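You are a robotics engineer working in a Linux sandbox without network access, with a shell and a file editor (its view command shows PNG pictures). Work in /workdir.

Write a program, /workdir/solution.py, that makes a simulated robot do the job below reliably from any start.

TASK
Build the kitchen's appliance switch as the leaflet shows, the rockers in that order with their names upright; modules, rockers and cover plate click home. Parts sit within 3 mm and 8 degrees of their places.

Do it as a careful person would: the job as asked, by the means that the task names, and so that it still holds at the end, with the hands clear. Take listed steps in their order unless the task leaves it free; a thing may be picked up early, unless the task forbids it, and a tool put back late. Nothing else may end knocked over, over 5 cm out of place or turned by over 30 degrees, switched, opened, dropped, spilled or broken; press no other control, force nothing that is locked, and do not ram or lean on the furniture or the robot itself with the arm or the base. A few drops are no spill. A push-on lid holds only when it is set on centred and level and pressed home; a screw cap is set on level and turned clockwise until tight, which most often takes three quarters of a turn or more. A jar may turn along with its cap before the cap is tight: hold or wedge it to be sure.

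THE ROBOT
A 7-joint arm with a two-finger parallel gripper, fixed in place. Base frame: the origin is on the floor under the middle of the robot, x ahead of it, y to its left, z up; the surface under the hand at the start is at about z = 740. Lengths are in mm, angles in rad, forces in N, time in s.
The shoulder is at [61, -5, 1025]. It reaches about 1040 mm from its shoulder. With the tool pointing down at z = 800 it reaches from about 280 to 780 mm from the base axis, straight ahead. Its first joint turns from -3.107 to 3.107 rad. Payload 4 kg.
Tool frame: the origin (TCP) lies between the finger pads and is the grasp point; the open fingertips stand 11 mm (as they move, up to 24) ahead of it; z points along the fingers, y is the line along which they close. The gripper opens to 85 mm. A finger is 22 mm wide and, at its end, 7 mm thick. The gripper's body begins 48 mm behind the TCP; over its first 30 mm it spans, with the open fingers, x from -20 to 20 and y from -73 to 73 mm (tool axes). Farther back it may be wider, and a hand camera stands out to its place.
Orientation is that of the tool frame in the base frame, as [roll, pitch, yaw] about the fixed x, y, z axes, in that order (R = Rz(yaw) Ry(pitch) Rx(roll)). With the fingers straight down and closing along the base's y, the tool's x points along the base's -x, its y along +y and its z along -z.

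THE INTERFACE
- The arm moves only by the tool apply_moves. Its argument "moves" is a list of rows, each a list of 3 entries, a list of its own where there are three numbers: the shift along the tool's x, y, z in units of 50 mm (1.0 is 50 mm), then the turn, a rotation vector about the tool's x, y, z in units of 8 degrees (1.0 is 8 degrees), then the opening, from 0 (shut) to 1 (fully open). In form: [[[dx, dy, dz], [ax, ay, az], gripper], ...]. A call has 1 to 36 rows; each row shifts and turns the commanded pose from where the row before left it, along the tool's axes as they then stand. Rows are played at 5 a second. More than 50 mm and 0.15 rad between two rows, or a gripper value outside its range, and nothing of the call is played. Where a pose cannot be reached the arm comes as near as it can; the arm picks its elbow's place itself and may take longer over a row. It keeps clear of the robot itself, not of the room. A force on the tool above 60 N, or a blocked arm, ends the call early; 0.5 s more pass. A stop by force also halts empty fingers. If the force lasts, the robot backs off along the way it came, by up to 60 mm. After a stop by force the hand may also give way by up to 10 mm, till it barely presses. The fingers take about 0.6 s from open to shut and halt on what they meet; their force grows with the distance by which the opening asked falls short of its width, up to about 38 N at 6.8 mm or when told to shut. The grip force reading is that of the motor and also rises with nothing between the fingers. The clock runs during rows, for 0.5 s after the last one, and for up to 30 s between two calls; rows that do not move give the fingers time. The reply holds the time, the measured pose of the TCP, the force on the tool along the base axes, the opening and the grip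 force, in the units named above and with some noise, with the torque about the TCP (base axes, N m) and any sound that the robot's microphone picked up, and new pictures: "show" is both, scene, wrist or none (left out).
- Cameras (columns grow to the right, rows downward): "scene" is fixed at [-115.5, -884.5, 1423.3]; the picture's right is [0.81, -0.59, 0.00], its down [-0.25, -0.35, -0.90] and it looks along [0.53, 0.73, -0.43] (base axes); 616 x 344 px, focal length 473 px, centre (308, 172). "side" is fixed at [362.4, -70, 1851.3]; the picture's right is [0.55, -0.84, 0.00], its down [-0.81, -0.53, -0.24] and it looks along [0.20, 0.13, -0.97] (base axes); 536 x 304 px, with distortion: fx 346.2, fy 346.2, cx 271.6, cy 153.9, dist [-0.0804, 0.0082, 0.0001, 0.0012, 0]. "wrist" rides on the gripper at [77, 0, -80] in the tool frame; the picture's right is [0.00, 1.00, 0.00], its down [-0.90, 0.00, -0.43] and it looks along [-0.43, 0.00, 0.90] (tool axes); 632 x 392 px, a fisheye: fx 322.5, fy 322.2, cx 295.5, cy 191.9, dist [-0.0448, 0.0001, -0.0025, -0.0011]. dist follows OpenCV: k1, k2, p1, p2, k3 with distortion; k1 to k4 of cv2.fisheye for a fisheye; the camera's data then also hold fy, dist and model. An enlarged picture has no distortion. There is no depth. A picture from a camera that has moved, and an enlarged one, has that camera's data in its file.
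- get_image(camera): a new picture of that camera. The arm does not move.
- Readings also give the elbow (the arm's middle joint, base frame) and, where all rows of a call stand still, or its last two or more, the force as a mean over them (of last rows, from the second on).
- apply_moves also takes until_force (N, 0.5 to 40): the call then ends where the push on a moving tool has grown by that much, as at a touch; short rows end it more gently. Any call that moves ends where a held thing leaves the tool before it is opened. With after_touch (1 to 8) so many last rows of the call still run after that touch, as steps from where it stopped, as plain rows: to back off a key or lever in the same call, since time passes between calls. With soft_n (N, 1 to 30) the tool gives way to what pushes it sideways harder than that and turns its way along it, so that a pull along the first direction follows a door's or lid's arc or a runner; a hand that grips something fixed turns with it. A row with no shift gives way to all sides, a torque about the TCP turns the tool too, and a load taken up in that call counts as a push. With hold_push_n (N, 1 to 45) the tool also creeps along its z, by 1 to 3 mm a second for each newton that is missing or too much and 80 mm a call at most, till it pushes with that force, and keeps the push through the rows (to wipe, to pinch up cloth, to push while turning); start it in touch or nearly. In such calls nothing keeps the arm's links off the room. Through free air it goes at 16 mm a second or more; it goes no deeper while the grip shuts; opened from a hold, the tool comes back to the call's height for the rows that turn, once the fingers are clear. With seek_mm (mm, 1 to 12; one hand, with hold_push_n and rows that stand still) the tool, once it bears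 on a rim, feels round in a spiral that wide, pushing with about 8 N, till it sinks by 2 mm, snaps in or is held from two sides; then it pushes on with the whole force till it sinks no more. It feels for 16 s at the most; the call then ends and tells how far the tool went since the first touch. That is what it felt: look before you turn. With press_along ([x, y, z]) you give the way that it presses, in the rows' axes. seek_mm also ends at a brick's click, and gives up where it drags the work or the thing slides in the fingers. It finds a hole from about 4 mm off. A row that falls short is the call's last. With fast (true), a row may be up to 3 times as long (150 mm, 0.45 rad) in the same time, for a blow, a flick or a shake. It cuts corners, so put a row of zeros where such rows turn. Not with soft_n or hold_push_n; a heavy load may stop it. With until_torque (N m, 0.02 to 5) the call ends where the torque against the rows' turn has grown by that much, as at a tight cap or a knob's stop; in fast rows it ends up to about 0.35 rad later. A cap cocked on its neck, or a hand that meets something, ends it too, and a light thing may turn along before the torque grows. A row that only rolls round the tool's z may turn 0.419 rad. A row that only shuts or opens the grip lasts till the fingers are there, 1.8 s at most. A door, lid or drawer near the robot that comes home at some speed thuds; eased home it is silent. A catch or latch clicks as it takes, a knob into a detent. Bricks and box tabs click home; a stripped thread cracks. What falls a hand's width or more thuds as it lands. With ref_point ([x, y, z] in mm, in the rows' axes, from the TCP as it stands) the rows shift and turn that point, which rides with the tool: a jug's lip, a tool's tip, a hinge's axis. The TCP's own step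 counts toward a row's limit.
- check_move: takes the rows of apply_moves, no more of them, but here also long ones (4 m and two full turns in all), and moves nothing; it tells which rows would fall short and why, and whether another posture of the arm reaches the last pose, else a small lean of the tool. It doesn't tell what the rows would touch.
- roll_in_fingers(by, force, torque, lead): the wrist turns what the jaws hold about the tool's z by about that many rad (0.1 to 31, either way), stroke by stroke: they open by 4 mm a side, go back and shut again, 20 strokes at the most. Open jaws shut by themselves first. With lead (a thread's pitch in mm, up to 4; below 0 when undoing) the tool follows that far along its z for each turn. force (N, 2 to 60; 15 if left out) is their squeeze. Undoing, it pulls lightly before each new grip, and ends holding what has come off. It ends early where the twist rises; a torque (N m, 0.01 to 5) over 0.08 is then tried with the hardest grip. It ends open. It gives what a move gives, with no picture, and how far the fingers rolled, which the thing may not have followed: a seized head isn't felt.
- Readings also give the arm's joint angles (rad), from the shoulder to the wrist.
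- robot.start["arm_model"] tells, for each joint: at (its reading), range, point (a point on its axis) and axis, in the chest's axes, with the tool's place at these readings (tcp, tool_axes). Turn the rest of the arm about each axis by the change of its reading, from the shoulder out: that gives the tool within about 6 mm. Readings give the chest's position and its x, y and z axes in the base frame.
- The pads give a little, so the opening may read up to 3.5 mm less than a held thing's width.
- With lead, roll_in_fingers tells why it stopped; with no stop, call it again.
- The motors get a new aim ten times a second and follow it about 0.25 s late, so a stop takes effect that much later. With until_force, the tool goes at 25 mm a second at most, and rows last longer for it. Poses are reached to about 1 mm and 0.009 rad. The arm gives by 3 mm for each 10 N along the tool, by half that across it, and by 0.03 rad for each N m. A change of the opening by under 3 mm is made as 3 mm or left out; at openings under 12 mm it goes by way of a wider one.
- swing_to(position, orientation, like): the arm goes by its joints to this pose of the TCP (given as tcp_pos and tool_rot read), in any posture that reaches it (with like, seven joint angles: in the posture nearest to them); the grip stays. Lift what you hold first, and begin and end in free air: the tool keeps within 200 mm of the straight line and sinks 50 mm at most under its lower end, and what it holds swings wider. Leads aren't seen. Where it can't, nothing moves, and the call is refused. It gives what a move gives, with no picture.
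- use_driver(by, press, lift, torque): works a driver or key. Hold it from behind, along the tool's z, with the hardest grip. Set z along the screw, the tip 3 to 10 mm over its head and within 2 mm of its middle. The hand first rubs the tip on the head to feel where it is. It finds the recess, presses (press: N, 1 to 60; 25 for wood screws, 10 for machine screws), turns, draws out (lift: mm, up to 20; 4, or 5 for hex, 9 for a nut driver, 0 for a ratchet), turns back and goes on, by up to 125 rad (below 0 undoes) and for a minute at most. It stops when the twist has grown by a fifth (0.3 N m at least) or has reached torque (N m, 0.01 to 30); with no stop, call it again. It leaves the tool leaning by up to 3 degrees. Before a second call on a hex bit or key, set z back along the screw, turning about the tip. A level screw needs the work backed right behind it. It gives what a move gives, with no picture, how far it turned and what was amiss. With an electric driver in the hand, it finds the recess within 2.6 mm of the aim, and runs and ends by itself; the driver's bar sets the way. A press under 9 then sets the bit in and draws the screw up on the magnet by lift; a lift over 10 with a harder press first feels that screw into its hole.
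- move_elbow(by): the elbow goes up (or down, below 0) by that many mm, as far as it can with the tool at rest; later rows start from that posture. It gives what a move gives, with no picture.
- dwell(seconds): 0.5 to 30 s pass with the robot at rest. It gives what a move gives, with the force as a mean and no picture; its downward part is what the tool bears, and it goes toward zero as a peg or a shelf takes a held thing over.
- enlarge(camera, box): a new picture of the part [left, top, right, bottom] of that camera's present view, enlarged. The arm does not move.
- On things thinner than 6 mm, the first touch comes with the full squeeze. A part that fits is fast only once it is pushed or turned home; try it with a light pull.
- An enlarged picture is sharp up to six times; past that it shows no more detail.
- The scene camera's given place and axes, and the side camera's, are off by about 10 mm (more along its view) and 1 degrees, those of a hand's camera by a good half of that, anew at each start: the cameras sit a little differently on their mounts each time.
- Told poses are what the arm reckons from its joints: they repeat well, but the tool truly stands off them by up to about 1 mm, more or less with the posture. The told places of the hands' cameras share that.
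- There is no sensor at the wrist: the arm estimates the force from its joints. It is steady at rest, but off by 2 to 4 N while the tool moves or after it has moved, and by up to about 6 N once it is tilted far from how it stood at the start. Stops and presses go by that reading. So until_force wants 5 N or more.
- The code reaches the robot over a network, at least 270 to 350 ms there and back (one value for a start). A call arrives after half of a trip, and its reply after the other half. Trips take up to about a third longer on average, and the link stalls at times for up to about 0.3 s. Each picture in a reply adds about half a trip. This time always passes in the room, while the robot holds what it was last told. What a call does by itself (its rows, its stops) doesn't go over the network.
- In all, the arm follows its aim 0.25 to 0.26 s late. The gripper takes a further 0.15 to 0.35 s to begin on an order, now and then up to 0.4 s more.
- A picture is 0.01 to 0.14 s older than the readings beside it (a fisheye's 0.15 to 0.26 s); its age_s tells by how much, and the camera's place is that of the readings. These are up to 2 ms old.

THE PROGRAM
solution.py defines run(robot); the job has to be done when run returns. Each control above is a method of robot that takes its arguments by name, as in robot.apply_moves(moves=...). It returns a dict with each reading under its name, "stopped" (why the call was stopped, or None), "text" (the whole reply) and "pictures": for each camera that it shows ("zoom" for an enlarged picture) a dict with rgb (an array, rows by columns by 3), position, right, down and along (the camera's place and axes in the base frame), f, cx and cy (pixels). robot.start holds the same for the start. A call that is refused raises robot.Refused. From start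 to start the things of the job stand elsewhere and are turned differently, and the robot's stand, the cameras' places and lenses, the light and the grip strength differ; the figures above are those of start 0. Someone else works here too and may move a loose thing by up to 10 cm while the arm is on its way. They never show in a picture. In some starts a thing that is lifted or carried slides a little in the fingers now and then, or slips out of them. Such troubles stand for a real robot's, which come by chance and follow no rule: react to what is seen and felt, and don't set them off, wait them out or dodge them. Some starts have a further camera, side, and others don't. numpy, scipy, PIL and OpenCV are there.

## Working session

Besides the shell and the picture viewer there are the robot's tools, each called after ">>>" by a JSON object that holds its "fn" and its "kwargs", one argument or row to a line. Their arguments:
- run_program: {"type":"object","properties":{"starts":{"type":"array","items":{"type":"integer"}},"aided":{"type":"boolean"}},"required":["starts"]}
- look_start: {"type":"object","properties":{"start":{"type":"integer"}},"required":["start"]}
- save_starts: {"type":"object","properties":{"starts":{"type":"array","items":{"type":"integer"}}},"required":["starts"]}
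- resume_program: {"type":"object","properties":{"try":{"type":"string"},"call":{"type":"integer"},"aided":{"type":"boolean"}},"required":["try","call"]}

Start 0 reads:
time_s: 0.0
tcp_pos: [383.1, 217.1, 1108.3]
tool_rot: [-3.142, 0.0, -3.14]
ft_force: [0.0, 0.0, 0.0]
moment: [0.0, 0.0, 0.0]
finger_gap: 85.1
finger_force: 0.0
joint angles: [0.154, 0.223, -0.562, 1.442, 0.119, 1.511, 2.431]
elbow: [150.2, 6.8, 1436.1]
chest position: [0.1, 0.1, 1024.8]
chest axes: [[1.0, 0.0, 0.0], [0.0, 1.0, 0.0], [0.0, 0.0, 1.0]]
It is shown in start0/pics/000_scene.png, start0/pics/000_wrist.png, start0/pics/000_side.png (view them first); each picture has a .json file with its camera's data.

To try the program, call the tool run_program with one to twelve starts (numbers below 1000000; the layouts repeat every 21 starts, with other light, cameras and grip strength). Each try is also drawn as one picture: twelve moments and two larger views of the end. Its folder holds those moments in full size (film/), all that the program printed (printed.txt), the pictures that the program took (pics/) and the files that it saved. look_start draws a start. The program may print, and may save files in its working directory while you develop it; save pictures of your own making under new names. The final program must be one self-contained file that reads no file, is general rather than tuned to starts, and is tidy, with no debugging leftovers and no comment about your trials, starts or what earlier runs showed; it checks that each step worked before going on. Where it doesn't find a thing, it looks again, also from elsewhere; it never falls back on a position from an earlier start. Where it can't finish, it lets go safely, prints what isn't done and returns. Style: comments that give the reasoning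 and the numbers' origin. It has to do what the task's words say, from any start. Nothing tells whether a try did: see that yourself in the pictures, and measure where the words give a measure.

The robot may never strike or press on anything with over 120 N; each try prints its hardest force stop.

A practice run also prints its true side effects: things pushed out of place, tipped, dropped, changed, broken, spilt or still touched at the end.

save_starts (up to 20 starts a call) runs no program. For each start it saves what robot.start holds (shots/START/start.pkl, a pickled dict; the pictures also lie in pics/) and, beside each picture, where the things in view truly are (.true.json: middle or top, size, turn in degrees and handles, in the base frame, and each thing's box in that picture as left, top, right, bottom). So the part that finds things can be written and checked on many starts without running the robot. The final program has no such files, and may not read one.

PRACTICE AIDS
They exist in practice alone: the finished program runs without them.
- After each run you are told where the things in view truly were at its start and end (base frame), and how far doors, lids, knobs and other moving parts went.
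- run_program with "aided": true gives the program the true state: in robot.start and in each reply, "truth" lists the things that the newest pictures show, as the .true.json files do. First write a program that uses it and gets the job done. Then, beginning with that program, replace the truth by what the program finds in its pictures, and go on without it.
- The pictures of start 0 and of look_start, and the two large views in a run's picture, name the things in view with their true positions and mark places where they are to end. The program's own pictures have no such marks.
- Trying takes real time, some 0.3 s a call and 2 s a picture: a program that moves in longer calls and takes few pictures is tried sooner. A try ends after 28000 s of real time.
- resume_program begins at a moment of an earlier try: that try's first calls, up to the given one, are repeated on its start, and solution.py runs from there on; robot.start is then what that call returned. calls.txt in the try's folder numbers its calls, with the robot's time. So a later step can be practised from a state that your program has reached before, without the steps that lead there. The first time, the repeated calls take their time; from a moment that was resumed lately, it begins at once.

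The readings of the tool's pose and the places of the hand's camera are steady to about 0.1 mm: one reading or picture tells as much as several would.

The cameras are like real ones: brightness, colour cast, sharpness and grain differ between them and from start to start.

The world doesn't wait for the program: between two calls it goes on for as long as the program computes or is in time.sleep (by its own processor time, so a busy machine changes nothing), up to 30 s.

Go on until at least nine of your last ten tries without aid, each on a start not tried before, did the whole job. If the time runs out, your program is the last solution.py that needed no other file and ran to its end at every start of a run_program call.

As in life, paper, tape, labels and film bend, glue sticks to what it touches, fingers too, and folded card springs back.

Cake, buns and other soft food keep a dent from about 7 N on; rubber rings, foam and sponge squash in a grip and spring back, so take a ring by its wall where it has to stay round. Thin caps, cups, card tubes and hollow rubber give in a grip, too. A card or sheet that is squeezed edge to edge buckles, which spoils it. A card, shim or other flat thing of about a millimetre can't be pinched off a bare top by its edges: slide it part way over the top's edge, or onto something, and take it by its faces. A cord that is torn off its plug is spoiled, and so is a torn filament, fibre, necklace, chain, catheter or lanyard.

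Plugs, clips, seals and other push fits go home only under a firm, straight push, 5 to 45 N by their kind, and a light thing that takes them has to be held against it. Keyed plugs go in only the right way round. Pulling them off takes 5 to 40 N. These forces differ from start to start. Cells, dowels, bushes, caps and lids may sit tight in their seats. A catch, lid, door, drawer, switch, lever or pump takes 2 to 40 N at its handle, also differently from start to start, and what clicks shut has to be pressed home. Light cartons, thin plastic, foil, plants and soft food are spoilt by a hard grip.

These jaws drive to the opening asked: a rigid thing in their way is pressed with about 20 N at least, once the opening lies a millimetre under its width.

```bash
cd /workdir; ls -laR . | head -50; cat start0/pics/*.json; nproc; free -g; python3 -c "import cv2, scipy, numpy; print(cv2.__version__, scipy.__version__, numpy.__version__)"
```

```text
.:
total 16
drwxr-xr-x  4 agent agent 4096 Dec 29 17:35 .
drwxr-xr-x 22 root  root  4096 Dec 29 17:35 ..
drwxr-xr-x  2 agent agent 4096 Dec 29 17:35 pics
drwxr-xr-x  3 agent agent 4096 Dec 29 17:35 start0

./pics:
total 8
drwxr-xr-x 2 agent agent 4096 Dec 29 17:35 .
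drwxr-xr-x 4 agent agent 4096 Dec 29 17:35 ..

./start0:
total 12
drwxr-xr-x 3 agent agent 4096 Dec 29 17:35 .
drwxr-xr-x 4 agent agent 4096 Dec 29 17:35 ..
drwxr-xr-x 2 agent agent 4096 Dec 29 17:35 pics

./start0/pics:
total 1024
drwxr-xr-x 2 agent agent   4096 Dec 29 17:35 .
drwxr-xr-x 3 agent agent   4096 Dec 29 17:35 ..
-rw-r--r-- 1 agent agent    198 Jan  1  1970 000_scene.json
-rw-r--r-- 1 agent agent 357526 Jan  1  1970 000_scene.png
-rw-r--r-- 1 agent agent    273 Jan  1  1970 000_side.json
-rw-r--r-- 1 agent agent 259077 Jan  1  1970 000_side.png
-rw-r--r-- 1 agent agent    271 Jan  1  1970 000_wrist.json
-rw-r--r-- 1 agent agent 403458 Jan  1  1970 000_wrist.png
{"position": [-115.5, -884.5, 1423.3], "right": [0.8101, -0.5863, 0.0], "down": [-0.2522, -0.3485, -0.9028], "along": [0.5293, 0.7313, -0.4301], "f": 472.6, "cx": 308.0, "cy": 172.0, "age_s": 0.101}{"position": [362.4, -70.0, 1851.3], "right": [0.5481, -0.8364, 0.0], "down": [-0.811, -0.5314, -0.2447], "along": [0.2047, 0.1341, -0.9696], "f": 346.2, "cx": 271.6, "cy": 153.9, "fy": 346.2, "dist": [-0.0804, 0.0082, 0.0001, 0.0012, 0], "model": "radial", "age_s": 0.115}{"position": [306.3, 217.3, 1188.4], "right": [-0.0022, 1.0, 0.0004], "down": [0.9029, 0.0018, 0.4298], "along": [0.4298, 0.0012, -0.9029], "f": 322.5, "cx": 295.5, "cy": 191.9, "fy": 322.2, "dist": [-0.0448, 0.0001, -0.0025, -0.0011], "model": "fisheye", "age_s": 0.235}2
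               total        used        free      shared  buff/cache   available
Mem:               3           0           3           0           0           3
Swap:              0           0           0
4.12.0 1.16.1 2.3.5
```

View /workdir/start0/pics/000_scene.png

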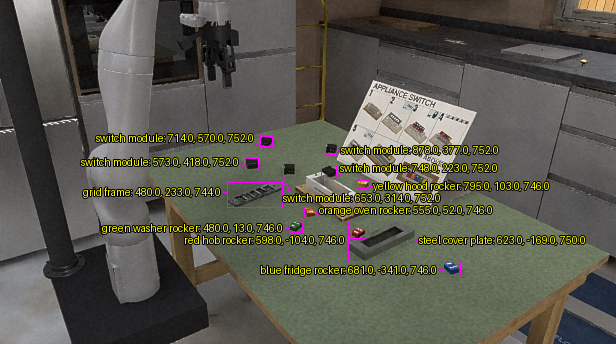

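View /workdir/start0/pics/000_wrist.png

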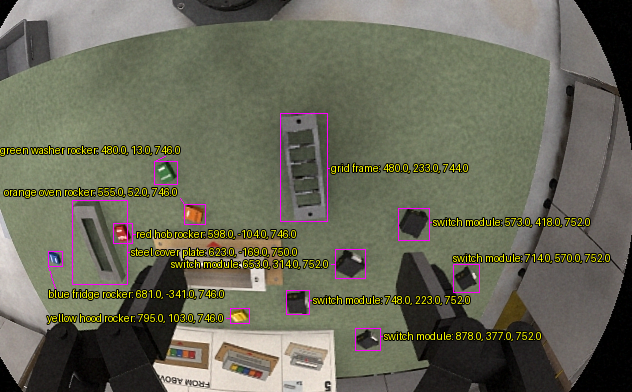

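View /workdir/start0/pics/000_side.png

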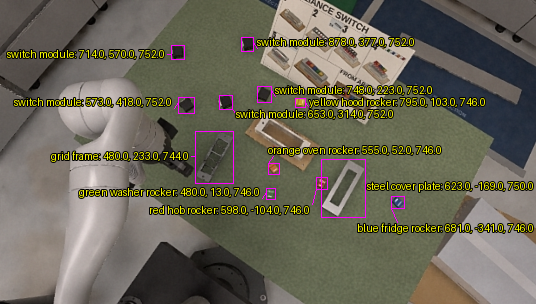

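>>> {"fn": "save_starts", "kwargs": {
  "starts": [0,1,2,3,4,5,6,7,8,9,10,11,12,13,14,15,16,17,18,19]
}}

```text
shots/0: start.pkl, pics/000_scene.true.json, pics/000_wrist.true.json, pics/000_side.true.json
shots/1: start.pkl, pics/000_scene.true.json, pics/000_wrist.true.json, pics/000_side.true.json
shots/2: start.pkl, pics/000_scene.true.json, pics/000_wrist.true.json, pics/000_side.true.json
shots/3: start.pkl, pics/000_scene.true.json, pics/000_wrist.true.json, pics/000_side.true.json
shots/4: start.pkl, pics/000_scene.true.json, pics/000_wrist.true.json, pics/000_side.true.json
shots/5: start.pkl, pics/000_scene.true.json, pics/000_wrist.true.json, pics/000_side.true.json
shots/6: start.pkl, pics/000_scene.true.json, pics/000_wrist.true.json, pics/000_side.true.json
shots/7: start.pkl, pics/000_scene.true.json, pics/000_wrist.true.json, pics/000_side.true.json
shots/8: start.pkl, pics/000_scene.true.json, pics/000_wrist.true.json, pics/000_side.true.json
shots/9: start.pkl, pics/000_scene.true.json, pics/000_wrist.true.json, pics/000_side.true.json
shots/10: start.pkl, pics/000_scene.true.json, pics/000_wrist.true.json, pics/000_side.true.json
shots/11: start.pkl, pics/000_scene.true.json, pics/000_wrist.true.json, pics/000_side.true.json
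shots/12: start.pkl, pics/000_scene.true.json, pics/000_wrist.true.json, pics/000_side.true.json
shots/13: start.pkl, pics/000_scene.true.json, pics/000_wrist.true.json, pics/000_side.true.json
shots/14: start.pkl, pics/000_scene.true.json, pics/000_wrist.true.json, pics/000_side.true.json
shots/15: start.pkl, pics/000_scene.true.json, pics/000_wrist.true.json, pics/000_side.true.json
shots/16: start.pkl, pics/000_scene.true.json, pics/000_wrist.true.json, pics/000_side.true.json
shots/17: start.pkl, pics/000_scene.true.json, pics/000_wrist.true.json, pics/000_side.true.json
shots/18: start.pkl, pics/000_scene.true.json, pics/000_wrist.true.json, pics/000_side.true.json
shots/19: start.pkl, pics/000_scene.true.json, pics/000_wrist.true.json, pics/000_side.true.json
```

```bash
cd /workdir; ls -R shots/0 shots/1; cat shots/0/pics/000_wrist.true.json; echo; python3 -c "
import pickle
s=pickle.load(open('shots/0/start.pkl','rb'))
for k,v in s.items():
    if k=='pictures':
        for c,p in v.items(): print(c,{a:(b.shape if a=='rgb' else b) for a,b in p.items()})
    else: print(k,v)
"
```

```text
shots/0:
pics
start.pkl

shots/0/pics:
000_scene.json
000_scene.png
000_scene.true.json
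000_side.json
000_side.png
000_side.true.json
000_wrist.json
000_wrist.png
000_wrist.true.json

shots/1:
pics
start.pkl

shots/1/pics:
000_scene.json
000_scene.png
000_scene.true.json
000_side.json
000_side.png
000_side.true.json
000_wrist.json
000_wrist.png
000_wrist.true.json
{"time_s": 0.0, "things": [{"name": "grid frame", "centre": [480.0, 233.0, 744.0], "size": [168.0, 50.0, 8.0], "yaw": -173.0, "tilt": 0, "foot_top_z": [740.0, 748.0], "box": [280, 113, 327, 221]}, {"name": "switch module", "centre": [573.0, 418.0, 752.0], "size": [24.0, 42.0, 40.0], "yaw": -108.0, "tilt": 86, "foot_top_z": [738.0, 765.0], "box": [398, 208, 429, 240]}, {"name": "switch module", "centre": [878.0, 377.0, 752.0], "size": [24.0, 42.0, 40.0], "yaw": -47.0, "tilt": 86, "foot_top_z": [738.0, 765.0], "box": [355, 328, 380, 350]}, {"name": "switch module", "centre": [653.0, 314.0, 752.0], "size": [24.0, 42.0, 40.0], "yaw": -33.0, "tilt": 86, "foot_top_z": [738.0, 765.0], "box": [335, 249, 365, 278]}, {"name": "switch module", "centre": [748.0, 223.0, 752.0], "size": [24.0, 42.0, 40.0], "yaw": -82.0, "tilt": 86, "foot_top_z": [738.0, 765.0], "box": [286, 290, 309, 314]}, {"name": "switch module", "centre": [714.0, 570.0, 752.0], "size": [24.0, 42.0, 40.0], "yaw": -51.0, "tilt": 86, "foot_top_z": [738.0, 765.0], "box": [453, 264, 479, 292]}, {"name": "red hob rocker", "centre": [598.0, -104.0, 746.0], "size": [23.0, 30.0, 12.0], "yaw": 101.0, "tilt": 0, "foot_top_z": [740.0, 752.0], "box": [113, 223, 132, 243]}, {"name": "orange oven rocker", "centre": [555.0, 52.0, 746.0], "size": [23.0, 30.0, 12.0], "yaw": 160.0, "tilt": 0, "foot_top_z": [740.0, 752.0], "box": [184, 204, 205, 224]}, {"name": "blue fridge rocker", "centre": [681.0, -341.0, 746.0], "size": [23.0, 30.0, 12.0], "yaw": -13.0, "tilt":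 0, "foot_top_z": [740.0, 752.0], "box": [48, 251, 62, 266]}, {"name": "green washer rocker", "centre": [480.0, 13.0, 746.0], "size": [23.0, 30.0, 12.0], "yaw": 112.0, "tilt": 0, "foot_top_z": [740.0, 752.0], "box": [154, 161, 177, 184]}, {"name": "yellow hood rocker", "centre": [795.0, 103.0, 746.0], "size": [23.0, 30.0, 12.0], "yaw": -156.0, "tilt": 0, "foot_top_z": [740.0, 752.0], "box": [230, 308, 249, 323]}, {"name": "steel cover plate", "centre": [623.0, -169.0, 750.0], "size": [176.0, 58.0, 20.0], "yaw": 2.0, "tilt": 0, "foot_top_z": [740.0, 760.0], "box": [72, 200, 127, 284]}]}
stopped None
text time_s: 0.0
tcp_pos: [383.1, 217.1, 1108.3]
tool_rot: [-3.142, 0.0, -3.14]
ft_force: [0.0, 0.0, 0.0]
moment: [0.0, 0.0, 0.0]
finger_gap: 85.1
finger_force: 0.0
joint angles: [0.154, 0.223, -0.562, 1.442, 0.119, 1.511, 2.431]
elbow: [150.2, 6.8, 1436.1]
chest position: [0.1, 0.1, 1024.8]
chest axes: [[1.0, 0.0, 0.0], [0.0, 1.0, 0.0], [0.0, 0.0, 1.0]]
time_s 0.0
tcp_pos [383.1, 217.1, 1108.3]
tool_rot [-3.142, 0.0, -3.14]
ft_force [0.0, 0.0, 0.0]
moment [0.0, 0.0, 0.0]
finger_gap 85.1
finger_force 0.0
joint angles [0.154, 0.223, -0.562, 1.442, 0.119, 1.511, 2.431]
elbow [150.2, 6.8, 1436.1]
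chest position [0.1, 0.1, 1024.8]
chest axes [[1.0, 0.0, 0.0], [0.0, 1.0, 0.0], [0.0, 0.0, 1.0]]
scene {'position': array([-115.5, -884.5, 1423.3]), 'right': array([ 0.8101, -0.5863,  0.    ]), 'down': array([-0.2522, -0.3485, -0.9028]), 'along': array([ 0.5293,  0.7313, -0.4301]), 'f': 472.6, 'cx': 308.0, 'cy': 172.0, 'age_s': 0.101, 'rgb': (344, 616, 3)}
wrist {'position': array([ 306.3,  217.3, 1188.4]), 'right': array([-2.2e-03,  1.0e+00,  4.0e-04]), 'down': array([0.9029, 0.0018, 0.4298]), 'along': array([ 0.4298,  0.0012, -0.9029]), 'f': 322.5, 'cx': 295.5, 'cy': 191.9, 'fy': 322.2, 'dist': array([-0.0448,  0.0001, -0.0025, -0.0011]), 'model': 'fisheye', 'age_s': 0.235, 'rgb': (392, 632, 3)}
side {'position': array([ 362.4,  -70. , 1851.3]), 'right': array([ 0.5481, -0.8364,  0.    ]), 'down': array([-0.811 , -0.5314, -0.2447]), 'along': array([ 0.2047,  0.1341, -0.9696]), 'f': 346.2, 'cx': 271.6, 'cy': 153.9, 'fy': 346.2, 'dist': array([-0.0804,  0.0082,  0.0001,  0.0012,  0.    ]), 'model': 'radial', 'age_s': 0.115, 'rgb': (304, 536, 3)}
arm_model {'at': [0.15324, 0.22305, -0.5613, 1.44164, 0.11798, 1.51093, 2.43212], 'range': [[-3.05433, 3.05433], [-2.19911, 2.19911], [-3.05433, 3.05433], [0.03491, 2.53073], [-3.05433, 3.05433], [-2.04204, 2.04204], [-3.05433, 3.05433]], 'point': [[60.0, 0.0, -128.4], [60.8, -5.3, 0.0], [107.8, -4.5, 205.2], [149.7, 7.4, 411.1], [303.3, 147.9, 399.3], [383.3, 217.0, 393.0], [383.2, 217.2, 225.5]], 'axis': [[0.0, 0.0, 1.0], [-0.1527, 0.9883, 0.0], [-0.2186, -0.0338, -0.9752], [-0.6423, 0.7574, 0.1177], [-0.7567, -0.651, 0.06], [-0.6522, 0.7581, 0.0003], [0.0003, -0.0001, 1.0]], 'slides': [False, False, False, False, False, False, False], 'tcp': [383.1, 217.2, 83.5], 'tool_axes': [[-1.0, -0.0009, 0.0003], [-0.0009, 1.0, 0.0001], [-0.0003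, 0.0001, -1.0]]}
```

>>> {"fn": "save_starts", "kwargs": {
  "starts": [20,21,22,23]
}}

```text
shots/20: start.pkl, pics/000_scene.true.json, pics/000_wrist.true.json, pics/000_side.true.json
shots/21: start.pkl, pics/000_scene.true.json, pics/000_wrist.true.json, pics/000_side.true.json
shots/22: start.pkl, pics/000_scene.true.json, pics/000_wrist.true.json, pics/000_side.true.json
shots/23: start.pkl, pics/000_scene.true.json, pics/000_wrist.true.json, pics/000_side.true.json
```

```bash
cd /workdir; mkdir -p dev; cat > dev/ov.py <<'E'
import pickle, json, numpy as np, cv2, glob
ims={'scene':[], 'wrist':[], 'side':[]}
for i in range(24):
    s=pickle.load(open(f'shots/{i}/start.pkl','rb'))
    print(i, s['tcp_pos'], s['tool_rot'], s['chest position'], {c:(p['rgb'].shape[:2],round(p['f'])) for c,p in s['pictures'].items()}, s['pictures']['wrist'].get('model'))
    th={}
    for f in glob.glob(f'shots/{i}/pics/*.true.json'):
        for t in json.load(open(f))['things']:
            th[(t['name'],tuple(t['centre']))]=t
    for t in sorted(th.values(), key=lambda t:t['name']):
        if i<6: print('    ',t['name'],t['centre'],t['size'],t['yaw'],t['tilt'],t['foot_top_z'], {k:v for k,v in t.items() if k not in ('name','centre','size','yaw','tilt','foot_top_z','box')})
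    for c,p in s['pictures'].items():
        im=cv2.resize(p['rgb'][:,:,::-1].copy(),(616,360)); cv2.putText(im,str(i),(5,25),0,1,(0,255,255),2); ims[c].append(im)
for c,l in ims.items():
    for k in range(0,len(l),12):
        ll=l[k:k+12]
        while len(ll)<12: ll.append(np.zeros_like(l[0]))
        cv2.imwrite(f'dev/ov_{c}_{k}.png',np.vstack([np.hstack(ll[j:j+3]) for j in range(0,12,3)]))
E
python3 dev/ov.py
```

```text
0 [383.1, 217.1, 1108.3] [-3.142, 0.0, -3.14] [0.1, 0.1, 1024.8] {'scene': ((344, 616), 473), 'wrist': ((392, 632), 322), 'side': ((304, 536), 346)} fisheye
     blue fridge rocker [681.0, -341.0, 746.0] [23.0, 30.0, 12.0] -13.0 0 [740.0, 752.0] {}
     green washer rocker [480.0, 13.0, 746.0] [23.0, 30.0, 12.0] 112.0 0 [740.0, 752.0] {}
     grid frame [480.0, 233.0, 744.0] [168.0, 50.0, 8.0] -173.0 0 [740.0, 748.0] {}
     orange oven rocker [555.0, 52.0, 746.0] [23.0, 30.0, 12.0] 160.0 0 [740.0, 752.0] {}
     red hob rocker [598.0, -104.0, 746.0] [23.0, 30.0, 12.0] 101.0 0 [740.0, 752.0] {}
     steel cover plate [623.0, -169.0, 750.0] [176.0, 58.0, 20.0] 2.0 0 [740.0, 760.0] {}
     switch module [573.0, 418.0, 752.0] [24.0, 42.0, 40.0] -108.0 86 [738.0, 765.0] {}
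     switch module [878.0, 377.0, 752.0] [24.0, 42.0, 40.0] -47.0 86 [738.0, 765.0] {}
     switch module [653.0, 314.0, 752.0] [24.0, 42.0, 40.0] -33.0 86 [738.0, 765.0] {}
     switch module [748.0, 223.0, 752.0] [24.0, 42.0, 40.0] -82.0 86 [738.0, 765.0] {}
     switch module [714.0, 570.0, 752.0] [24.0, 42.0, 40.0] -51.0 86 [738.0, 765.0] {}
     yellow hood rocker [795.0, 103.0, 746.0] [23.0, 30.0, 12.0] -156.0 0 [740.0, 752.0] {}
1 [324.6, 325.6, 1051.2] [-3.141, 0.0, -3.14] [-0.1, -0.2, 1024.8] {'scene': ((344, 616), 432), 'wrist': ((392, 632), 322), 'side': ((304, 536), 390)} fisheye
     appliance switch leaflet [308.0, 251.0, 873.0] [420.0, 193.0, 265.0] 91.0 0 [740.0, 1005.0] {}
     blue fridge rocker [742.0, 286.0, 746.0] [23.0, 30.0, 12.0] -155.0 0 [740.0, 752.0] {}
     green washer rocker [285.0, 548.0, 746.0] [23.0, 30.0, 12.0] -25.0 0 [740.0, 752.0] {}
     grid frame [819.0, -1.0, 744.0] [168.0, 50.0, 8.0] -94.0 0 [740.0, 748.0] {}
     orange oven rocker [468.0, 528.0, 746.0] [23.0, 30.0, 12.0] -34.0 0 [740.0, 752.0] {}
     red hob rocker [523.0, 419.0, 746.0] [23.0, 30.0, 12.0] -10.0 0 [740.0, 752.0] {}
     steel cover plate [697.0, 525.0, 750.0] [176.0, 58.0, 20.0] -80.0 0 [740.0, 760.0] {}
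     switch module [460.0, 76.0, 752.0] [24.0, 42.0, 40.0] 40.0 86 [738.0, 765.0] {}
     switch module [544.0, -92.0, 752.0] [24.0, 42.0, 40.0] -123.0 86 [738.0, 765.0] {}
     switch module [486.0, 318.0, 752.0] [24.0, 42.0, 40.0] 81.0 86 [738.0, 765.0] {}
     switch module [558.0, -11.0, 752.0] [24.0, 42.0, 40.0] -29.0 86 [738.0, 765.0] {}
     switch module [481.0, 158.0, 752.0] [24.0, 42.0, 40.0] 36.0 86 [738.0, 765.0] {}
     yellow hood rocker [475.0, 599.0, 746.0] [23.0, 30.0, 12.0] 86.0 0 [740.0, 752.0] {}
2 [427.0, -336.0, 1066.1] [3.14, 0.002, 3.14] [-0.0, -0.1, 1024.8] {'scene': ((344, 616), 473), 'wrist': ((392, 632), 322), 'side': ((304, 536), 390)} fisheye
     appliance switch leaflet [309.0, -294.0, 873.0] [420.0, 193.0, 265.0] 48.0 0 [740.0, 1005.0] {}
     blue fridge rocker [613.0, -277.0, 746.0] [23.0, 30.0, 12.0] 112.0 0 [740.0, 752.0] {}
     green washer rocker [696.0, -31.0, 746.0] [23.0, 30.0, 12.0] 132.0 0 [740.0, 752.0] {}
     grid frame [95.0, -584.0, 744.0] [168.0, 50.0, 8.0] 40.0 0 [740.0, 748.0] {}
     orange oven rocker [457.0, -355.0, 746.0] [23.0, 30.0, 12.0] -37.0 0 [740.0, 752.0] {}
     red hob rocker [634.0, -137.0, 746.0] [23.0, 30.0, 12.0] 173.0 0 [740.0, 752.0] {}
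     steel cover plate [753.0, -450.0, 750.0] [176.0, 58.0, 20.0] 129.0 0 [740.0, 760.0] {}
     switch module [557.0, -602.0, 752.0] [24.0, 42.0, 40.0] 28.0 86 [738.0, 765.0] {}
     switch module [416.0, -641.0, 752.0] [24.0, 42.0, 40.0] 24.0 86 [738.0, 765.0] {}
     switch module [355.0, -576.0, 752.0] [24.0, 42.0, 40.0] 40.0 86 [738.0, 765.0] {}
     switch module [535.0, -695.0, 752.0] [24.0, 42.0, 40.0] 126.0 86 [738.0, 765.0] {}
     switch module [373.0, -510.0, 752.0] [24.0, 42.0, 40.0] 21.0 86 [738.0, 765.0] {}
     yellow hood rocker [646.0, -333.0, 746.0] [23.0, 30.0, 12.0] 152.0 0 [740.0, 752.0] {}
3 [396.7, 317.8, 1055.0] [3.141, 0.001, -3.141] [-0.1, 0.1, 1025.0] {'scene': ((344, 616), 473), 'wrist': ((392, 632), 322), 'side': ((304, 536), 350)} fisheye
     blue fridge rocker [732.0, -114.0, 746.0] [23.0, 30.0, 12.0] -88.0 0 [740.0, 752.0] {}
     green washer rocker [636.0, -180.0, 746.0] [23.0, 30.0, 12.0] 115.0 0 [740.0, 752.0] {}
     grid frame [465.0, 97.0, 744.0] [168.0, 50.0, 8.0] -97.0 0 [740.0, 748.0] {}
     orange oven rocker [693.0, -330.0, 746.0] [23.0, 30.0, 12.0] -106.0 0 [740.0, 752.0] {}
     red hob rocker [781.0, -204.0, 746.0] [23.0, 30.0, 12.0] 124.0 0 [740.0, 752.0] {}
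     steel cover plate [476.0, -210.0, 750.0] [176.0, 58.0, 20.0] -5.0 0 [740.0, 760.0] {}
     switch module [750.0, 482.0, 752.0] [24.0, 42.0, 40.0] 137.0 86 [738.0, 765.0] {}
     switch module [694.0, 213.0, 752.0] [24.0, 42.0, 40.0] -152.0 86 [738.0, 765.0] {}
     switch module [779.0, 147.0, 752.0] [24.0, 42.0, 40.0] 166.0 86 [738.0, 765.0] {}
     switch module [607.0, 266.0, 752.0] [24.0, 42.0, 40.0] 18.0 86 [738.0, 765.0] {}
     switch module [748.0, 14.0, 752.0] [24.0, 42.0, 40.0] -157.0 86 [738.0, 765.0] {}
     yellow hood rocker [498.0, -95.0, 746.0] [23.0, 30.0, 12.0] 49.0 0 [740.0, 752.0] {}
4 [524.8, -141.0, 1018.2] [-3.141, 0.0, 3.142] [0.1, -0.0, 1024.7] {'scene': ((344, 616), 430), 'wrist': ((392, 632), 322), 'side': ((304, 536), 390)} fisheye
     blue fridge rocker [863.0, -296.0, 746.0] [23.0, 30.0, 12.0] 86.0 0 [740.0, 752.0] {}
     green washer rocker [791.0, -152.0, 746.0] [23.0, 30.0, 12.0] -52.0 0 [740.0, 752.0] {}
     grid frame [536.0, 223.0, 744.0] [168.0, 50.0, 8.0] 12.0 0 [740.0, 748.0] {}
     orange oven rocker [670.0, -110.0, 746.0] [23.0, 30.0, 12.0] -139.0 0 [740.0, 752.0] {}
     red hob rocker [759.0, 82.0, 746.0] [23.0, 30.0, 12.0] -88.0 0 [740.0, 752.0] {}
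     steel cover plate [440.0, 58.0, 750.0] [176.0, 58.0, 20.0] 18.0 0 [740.0, 760.0] {}
     switch module [746.0, 156.0, 752.0] [24.0, 42.0, 40.0] 172.0 86 [738.0, 765.0] {}
     switch module [518.0, 320.0, 752.0] [24.0, 42.0, 40.0] 11.0 86 [738.0, 765.0] {}
     switch module [506.0, 488.0, 752.0] [24.0, 42.0, 40.0] 103.0 86 [738.0, 765.0] {}
     switch module [731.0, 351.0, 752.0] [24.0, 42.0, 40.0] 74.0 86 [738.0, 765.0] {}
     switch module [619.0, 406.0, 752.0] [24.0, 42.0, 40.0] 130.0 86 [738.0, 765.0] {}
     yellow hood rocker [751.0, -5.0, 746.0] [23.0, 30.0, 12.0] -153.0 0 [740.0, 752.0] {}
5 [466.2, 209.8, 1053.5] [-3.142, 0.0, 3.142] [0.0, -0.0, 1024.7] {'scene': ((344, 616), 442), 'wrist': ((392, 632), 322), 'side': ((304, 536), 325)} fisheye
     blue fridge rocker [712.0, -286.0, 746.0] [23.0, 30.0, 12.0] 152.0 0 [740.0, 752.0] {}
     green washer rocker [705.0, 44.0, 746.0] [23.0, 30.0, 12.0] 148.0 0 [740.0, 752.0] {}
     grid frame [502.0, 234.0, 744.0] [168.0, 50.0, 8.0] -137.0 0 [740.0, 748.0] {}
     orange oven rocker [688.0, -160.0, 746.0] [23.0, 30.0, 12.0] -87.0 0 [740.0, 752.0] {}
     red hob rocker [679.0, -83.0, 746.0] [23.0, 30.0, 12.0] -149.0 0 [740.0, 752.0] {}
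     steel cover plate [413.0, -106.0, 750.0] [176.0, 58.0, 20.0] 99.0 0 [740.0, 760.0] {}
     switch module [516.0, 359.0, 752.0] [24.0, 42.0, 40.0] 90.0 86 [738.0, 765.0] {}
     switch module [451.0, 78.0, 752.0] [24.0, 42.0, 40.0] -121.0 86 [738.0, 765.0] {}
     switch module [822.0, 353.0, 752.0] [24.0, 42.0, 40.0] -26.0 86 [738.0, 765.0] {}
     switch module [735.0, 127.0, 752.0] [24.0, 42.0, 40.0] 45.0 86 [738.0, 765.0] {}
     switch module [684.0, 384.0, 752.0] [24.0, 42.0, 40.0] -88.0 86 [738.0, 765.0] {}
     yellow hood rocker [592.0, -158.0, 746.0] [23.0, 30.0, 12.0] -180.0 0 [740.0, 752.0] {}
6 [366.4, 277.5, 1079.2] [-3.141, -0.002, 3.141] [-0.1, 0.0, 1024.8] {'scene': ((344, 616), 448), 'wrist': ((392, 632), 322), 'side': ((304, 536), 331)} fisheye
7 [460.0, -100.6, 1069.9] [3.141, 0.0, 3.14] [-0.1, -0.0, 1024.7] {'scene': ((344, 616), 440), 'wrist': ((392, 632), 322), 'side': ((304, 536), 324)} fisheye
8 [258.6, -357.6, 1067.0] [3.142, 0.002, -3.141] [-0.0, 0.1, 1024.8] {'scene': ((344, 616), 465), 'wrist': ((392, 632), 322), 'side': ((304, 536), 390)} fisheye
9 [454.3, -70.9, 1046.2] [3.141, 0.0, -3.142] [-0.1, 0.1, 1024.6] {'scene': ((344, 616), 473), 'wrist': ((392, 632), 322), 'side': ((304, 536), 355)} fisheye
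10 [443.1, -121.0, 1043.4] [-3.141, 0.0, 3.14] [-0.1, -0.2, 1024.9] {'scene': ((344, 616), 473), 'wrist': ((392, 632), 322), 'side': ((304, 536), 339)} fisheye
11 [426.1, -173.0, 1070.5] [3.141, 0.0, -3.141] [0.0, 0.2, 1024.9] {'scene': ((344, 616), 473), 'wrist': ((392, 632), 322), 'side': ((304, 536), 354)} fisheye
12 [435.0, 148.8, 1091.2] [3.141, 0.0, -3.142] [-0.1, 0.1, 1024.5] {'scene': ((344, 616), 473), 'wrist': ((392, 632), 322), 'side': ((304, 536), 346)} fisheye
13 [458.6, 272.9, 1029.1] [3.14, 0.002, -3.14] [-0.1, 0.1, 1024.8] {'scene': ((344, 616), 436), 'wrist': ((392, 632), 322), 'side': ((304, 536), 296)} fisheye
14 [325.9, -324.5, 1003.8] [3.141, 0.0, -3.14] [0.1, -0.0, 1024.9] {'scene': ((344, 616), 473), 'wrist': ((392, 632), 322), 'side': ((304, 536), 338)} fisheye
15 [213.9, 410.2, 1052.2] [-3.141, 0.0, 3.142] [0.1, 0.0, 1024.8] {'scene': ((344, 616), 450), 'wrist': ((392, 632), 322), 'side': ((304, 536), 390)} fisheye
16 [288.0, 321.1, 1082.8] [-3.141, 0.0, -3.141] [0.0, 0.0, 1024.8] {'scene': ((344, 616), 473), 'wrist': ((392, 632), 322), 'side': ((304, 536), 342)} fisheye
17 [415.9, -349.2, 1072.1] [3.14, 0.0, -3.14] [-0.0, -0.0, 1024.9] {'scene': ((344, 616), 445), 'wrist': ((392, 632), 322), 'side': ((304, 536), 297)} fisheye
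18 [483.1, -63.1, 1099.9] [-3.14, -0.001, 3.142] [-0.1, 0.1, 1024.8] {'scene': ((344, 616), 473), 'wrist': ((392, 632), 322), 'side': ((304, 536), 314)} fisheye
19 [452.8, 222.5, 1010.6] [3.14, -0.002, 3.138] [0.2, 0.0, 1024.8] {'scene': ((344, 616), 440), 'wrist': ((392, 632), 322), 'side': ((304, 536), 336)} fisheye
20 [441.3, 317.9, 1043.4] [3.14, 0.0, -3.141] [-0.3, 0.1, 1024.8] {'scene': ((344, 616), 473), 'wrist': ((392, 632), 322), 'side': ((304, 536), 390)} fisheye
21 [468.5, 10.9, 1018.5] [3.141, 0.0, -3.138] [-0.1, -0.0, 1025.1] {'scene': ((344, 616), 473), 'wrist': ((392, 632), 322), 'side': ((304, 536), 338)} fisheye
22 [404.6, 193.2, 1059.7] [-3.141, 0.002, 3.142] [0.0, -0.1, 1024.7] {'scene': ((344, 616), 473), 'wrist': ((392, 632), 322), 'side': ((304, 536), 390)} fisheye
23 [219.6, -403.8, 1069.5] [-3.142, 0.0, 3.142] [0.1, -0.0, 1024.8] {'scene': ((344, 616), 455), 'wrist': ((392, 632), 322), 'side': ((304, 536), 311)} fisheye
```

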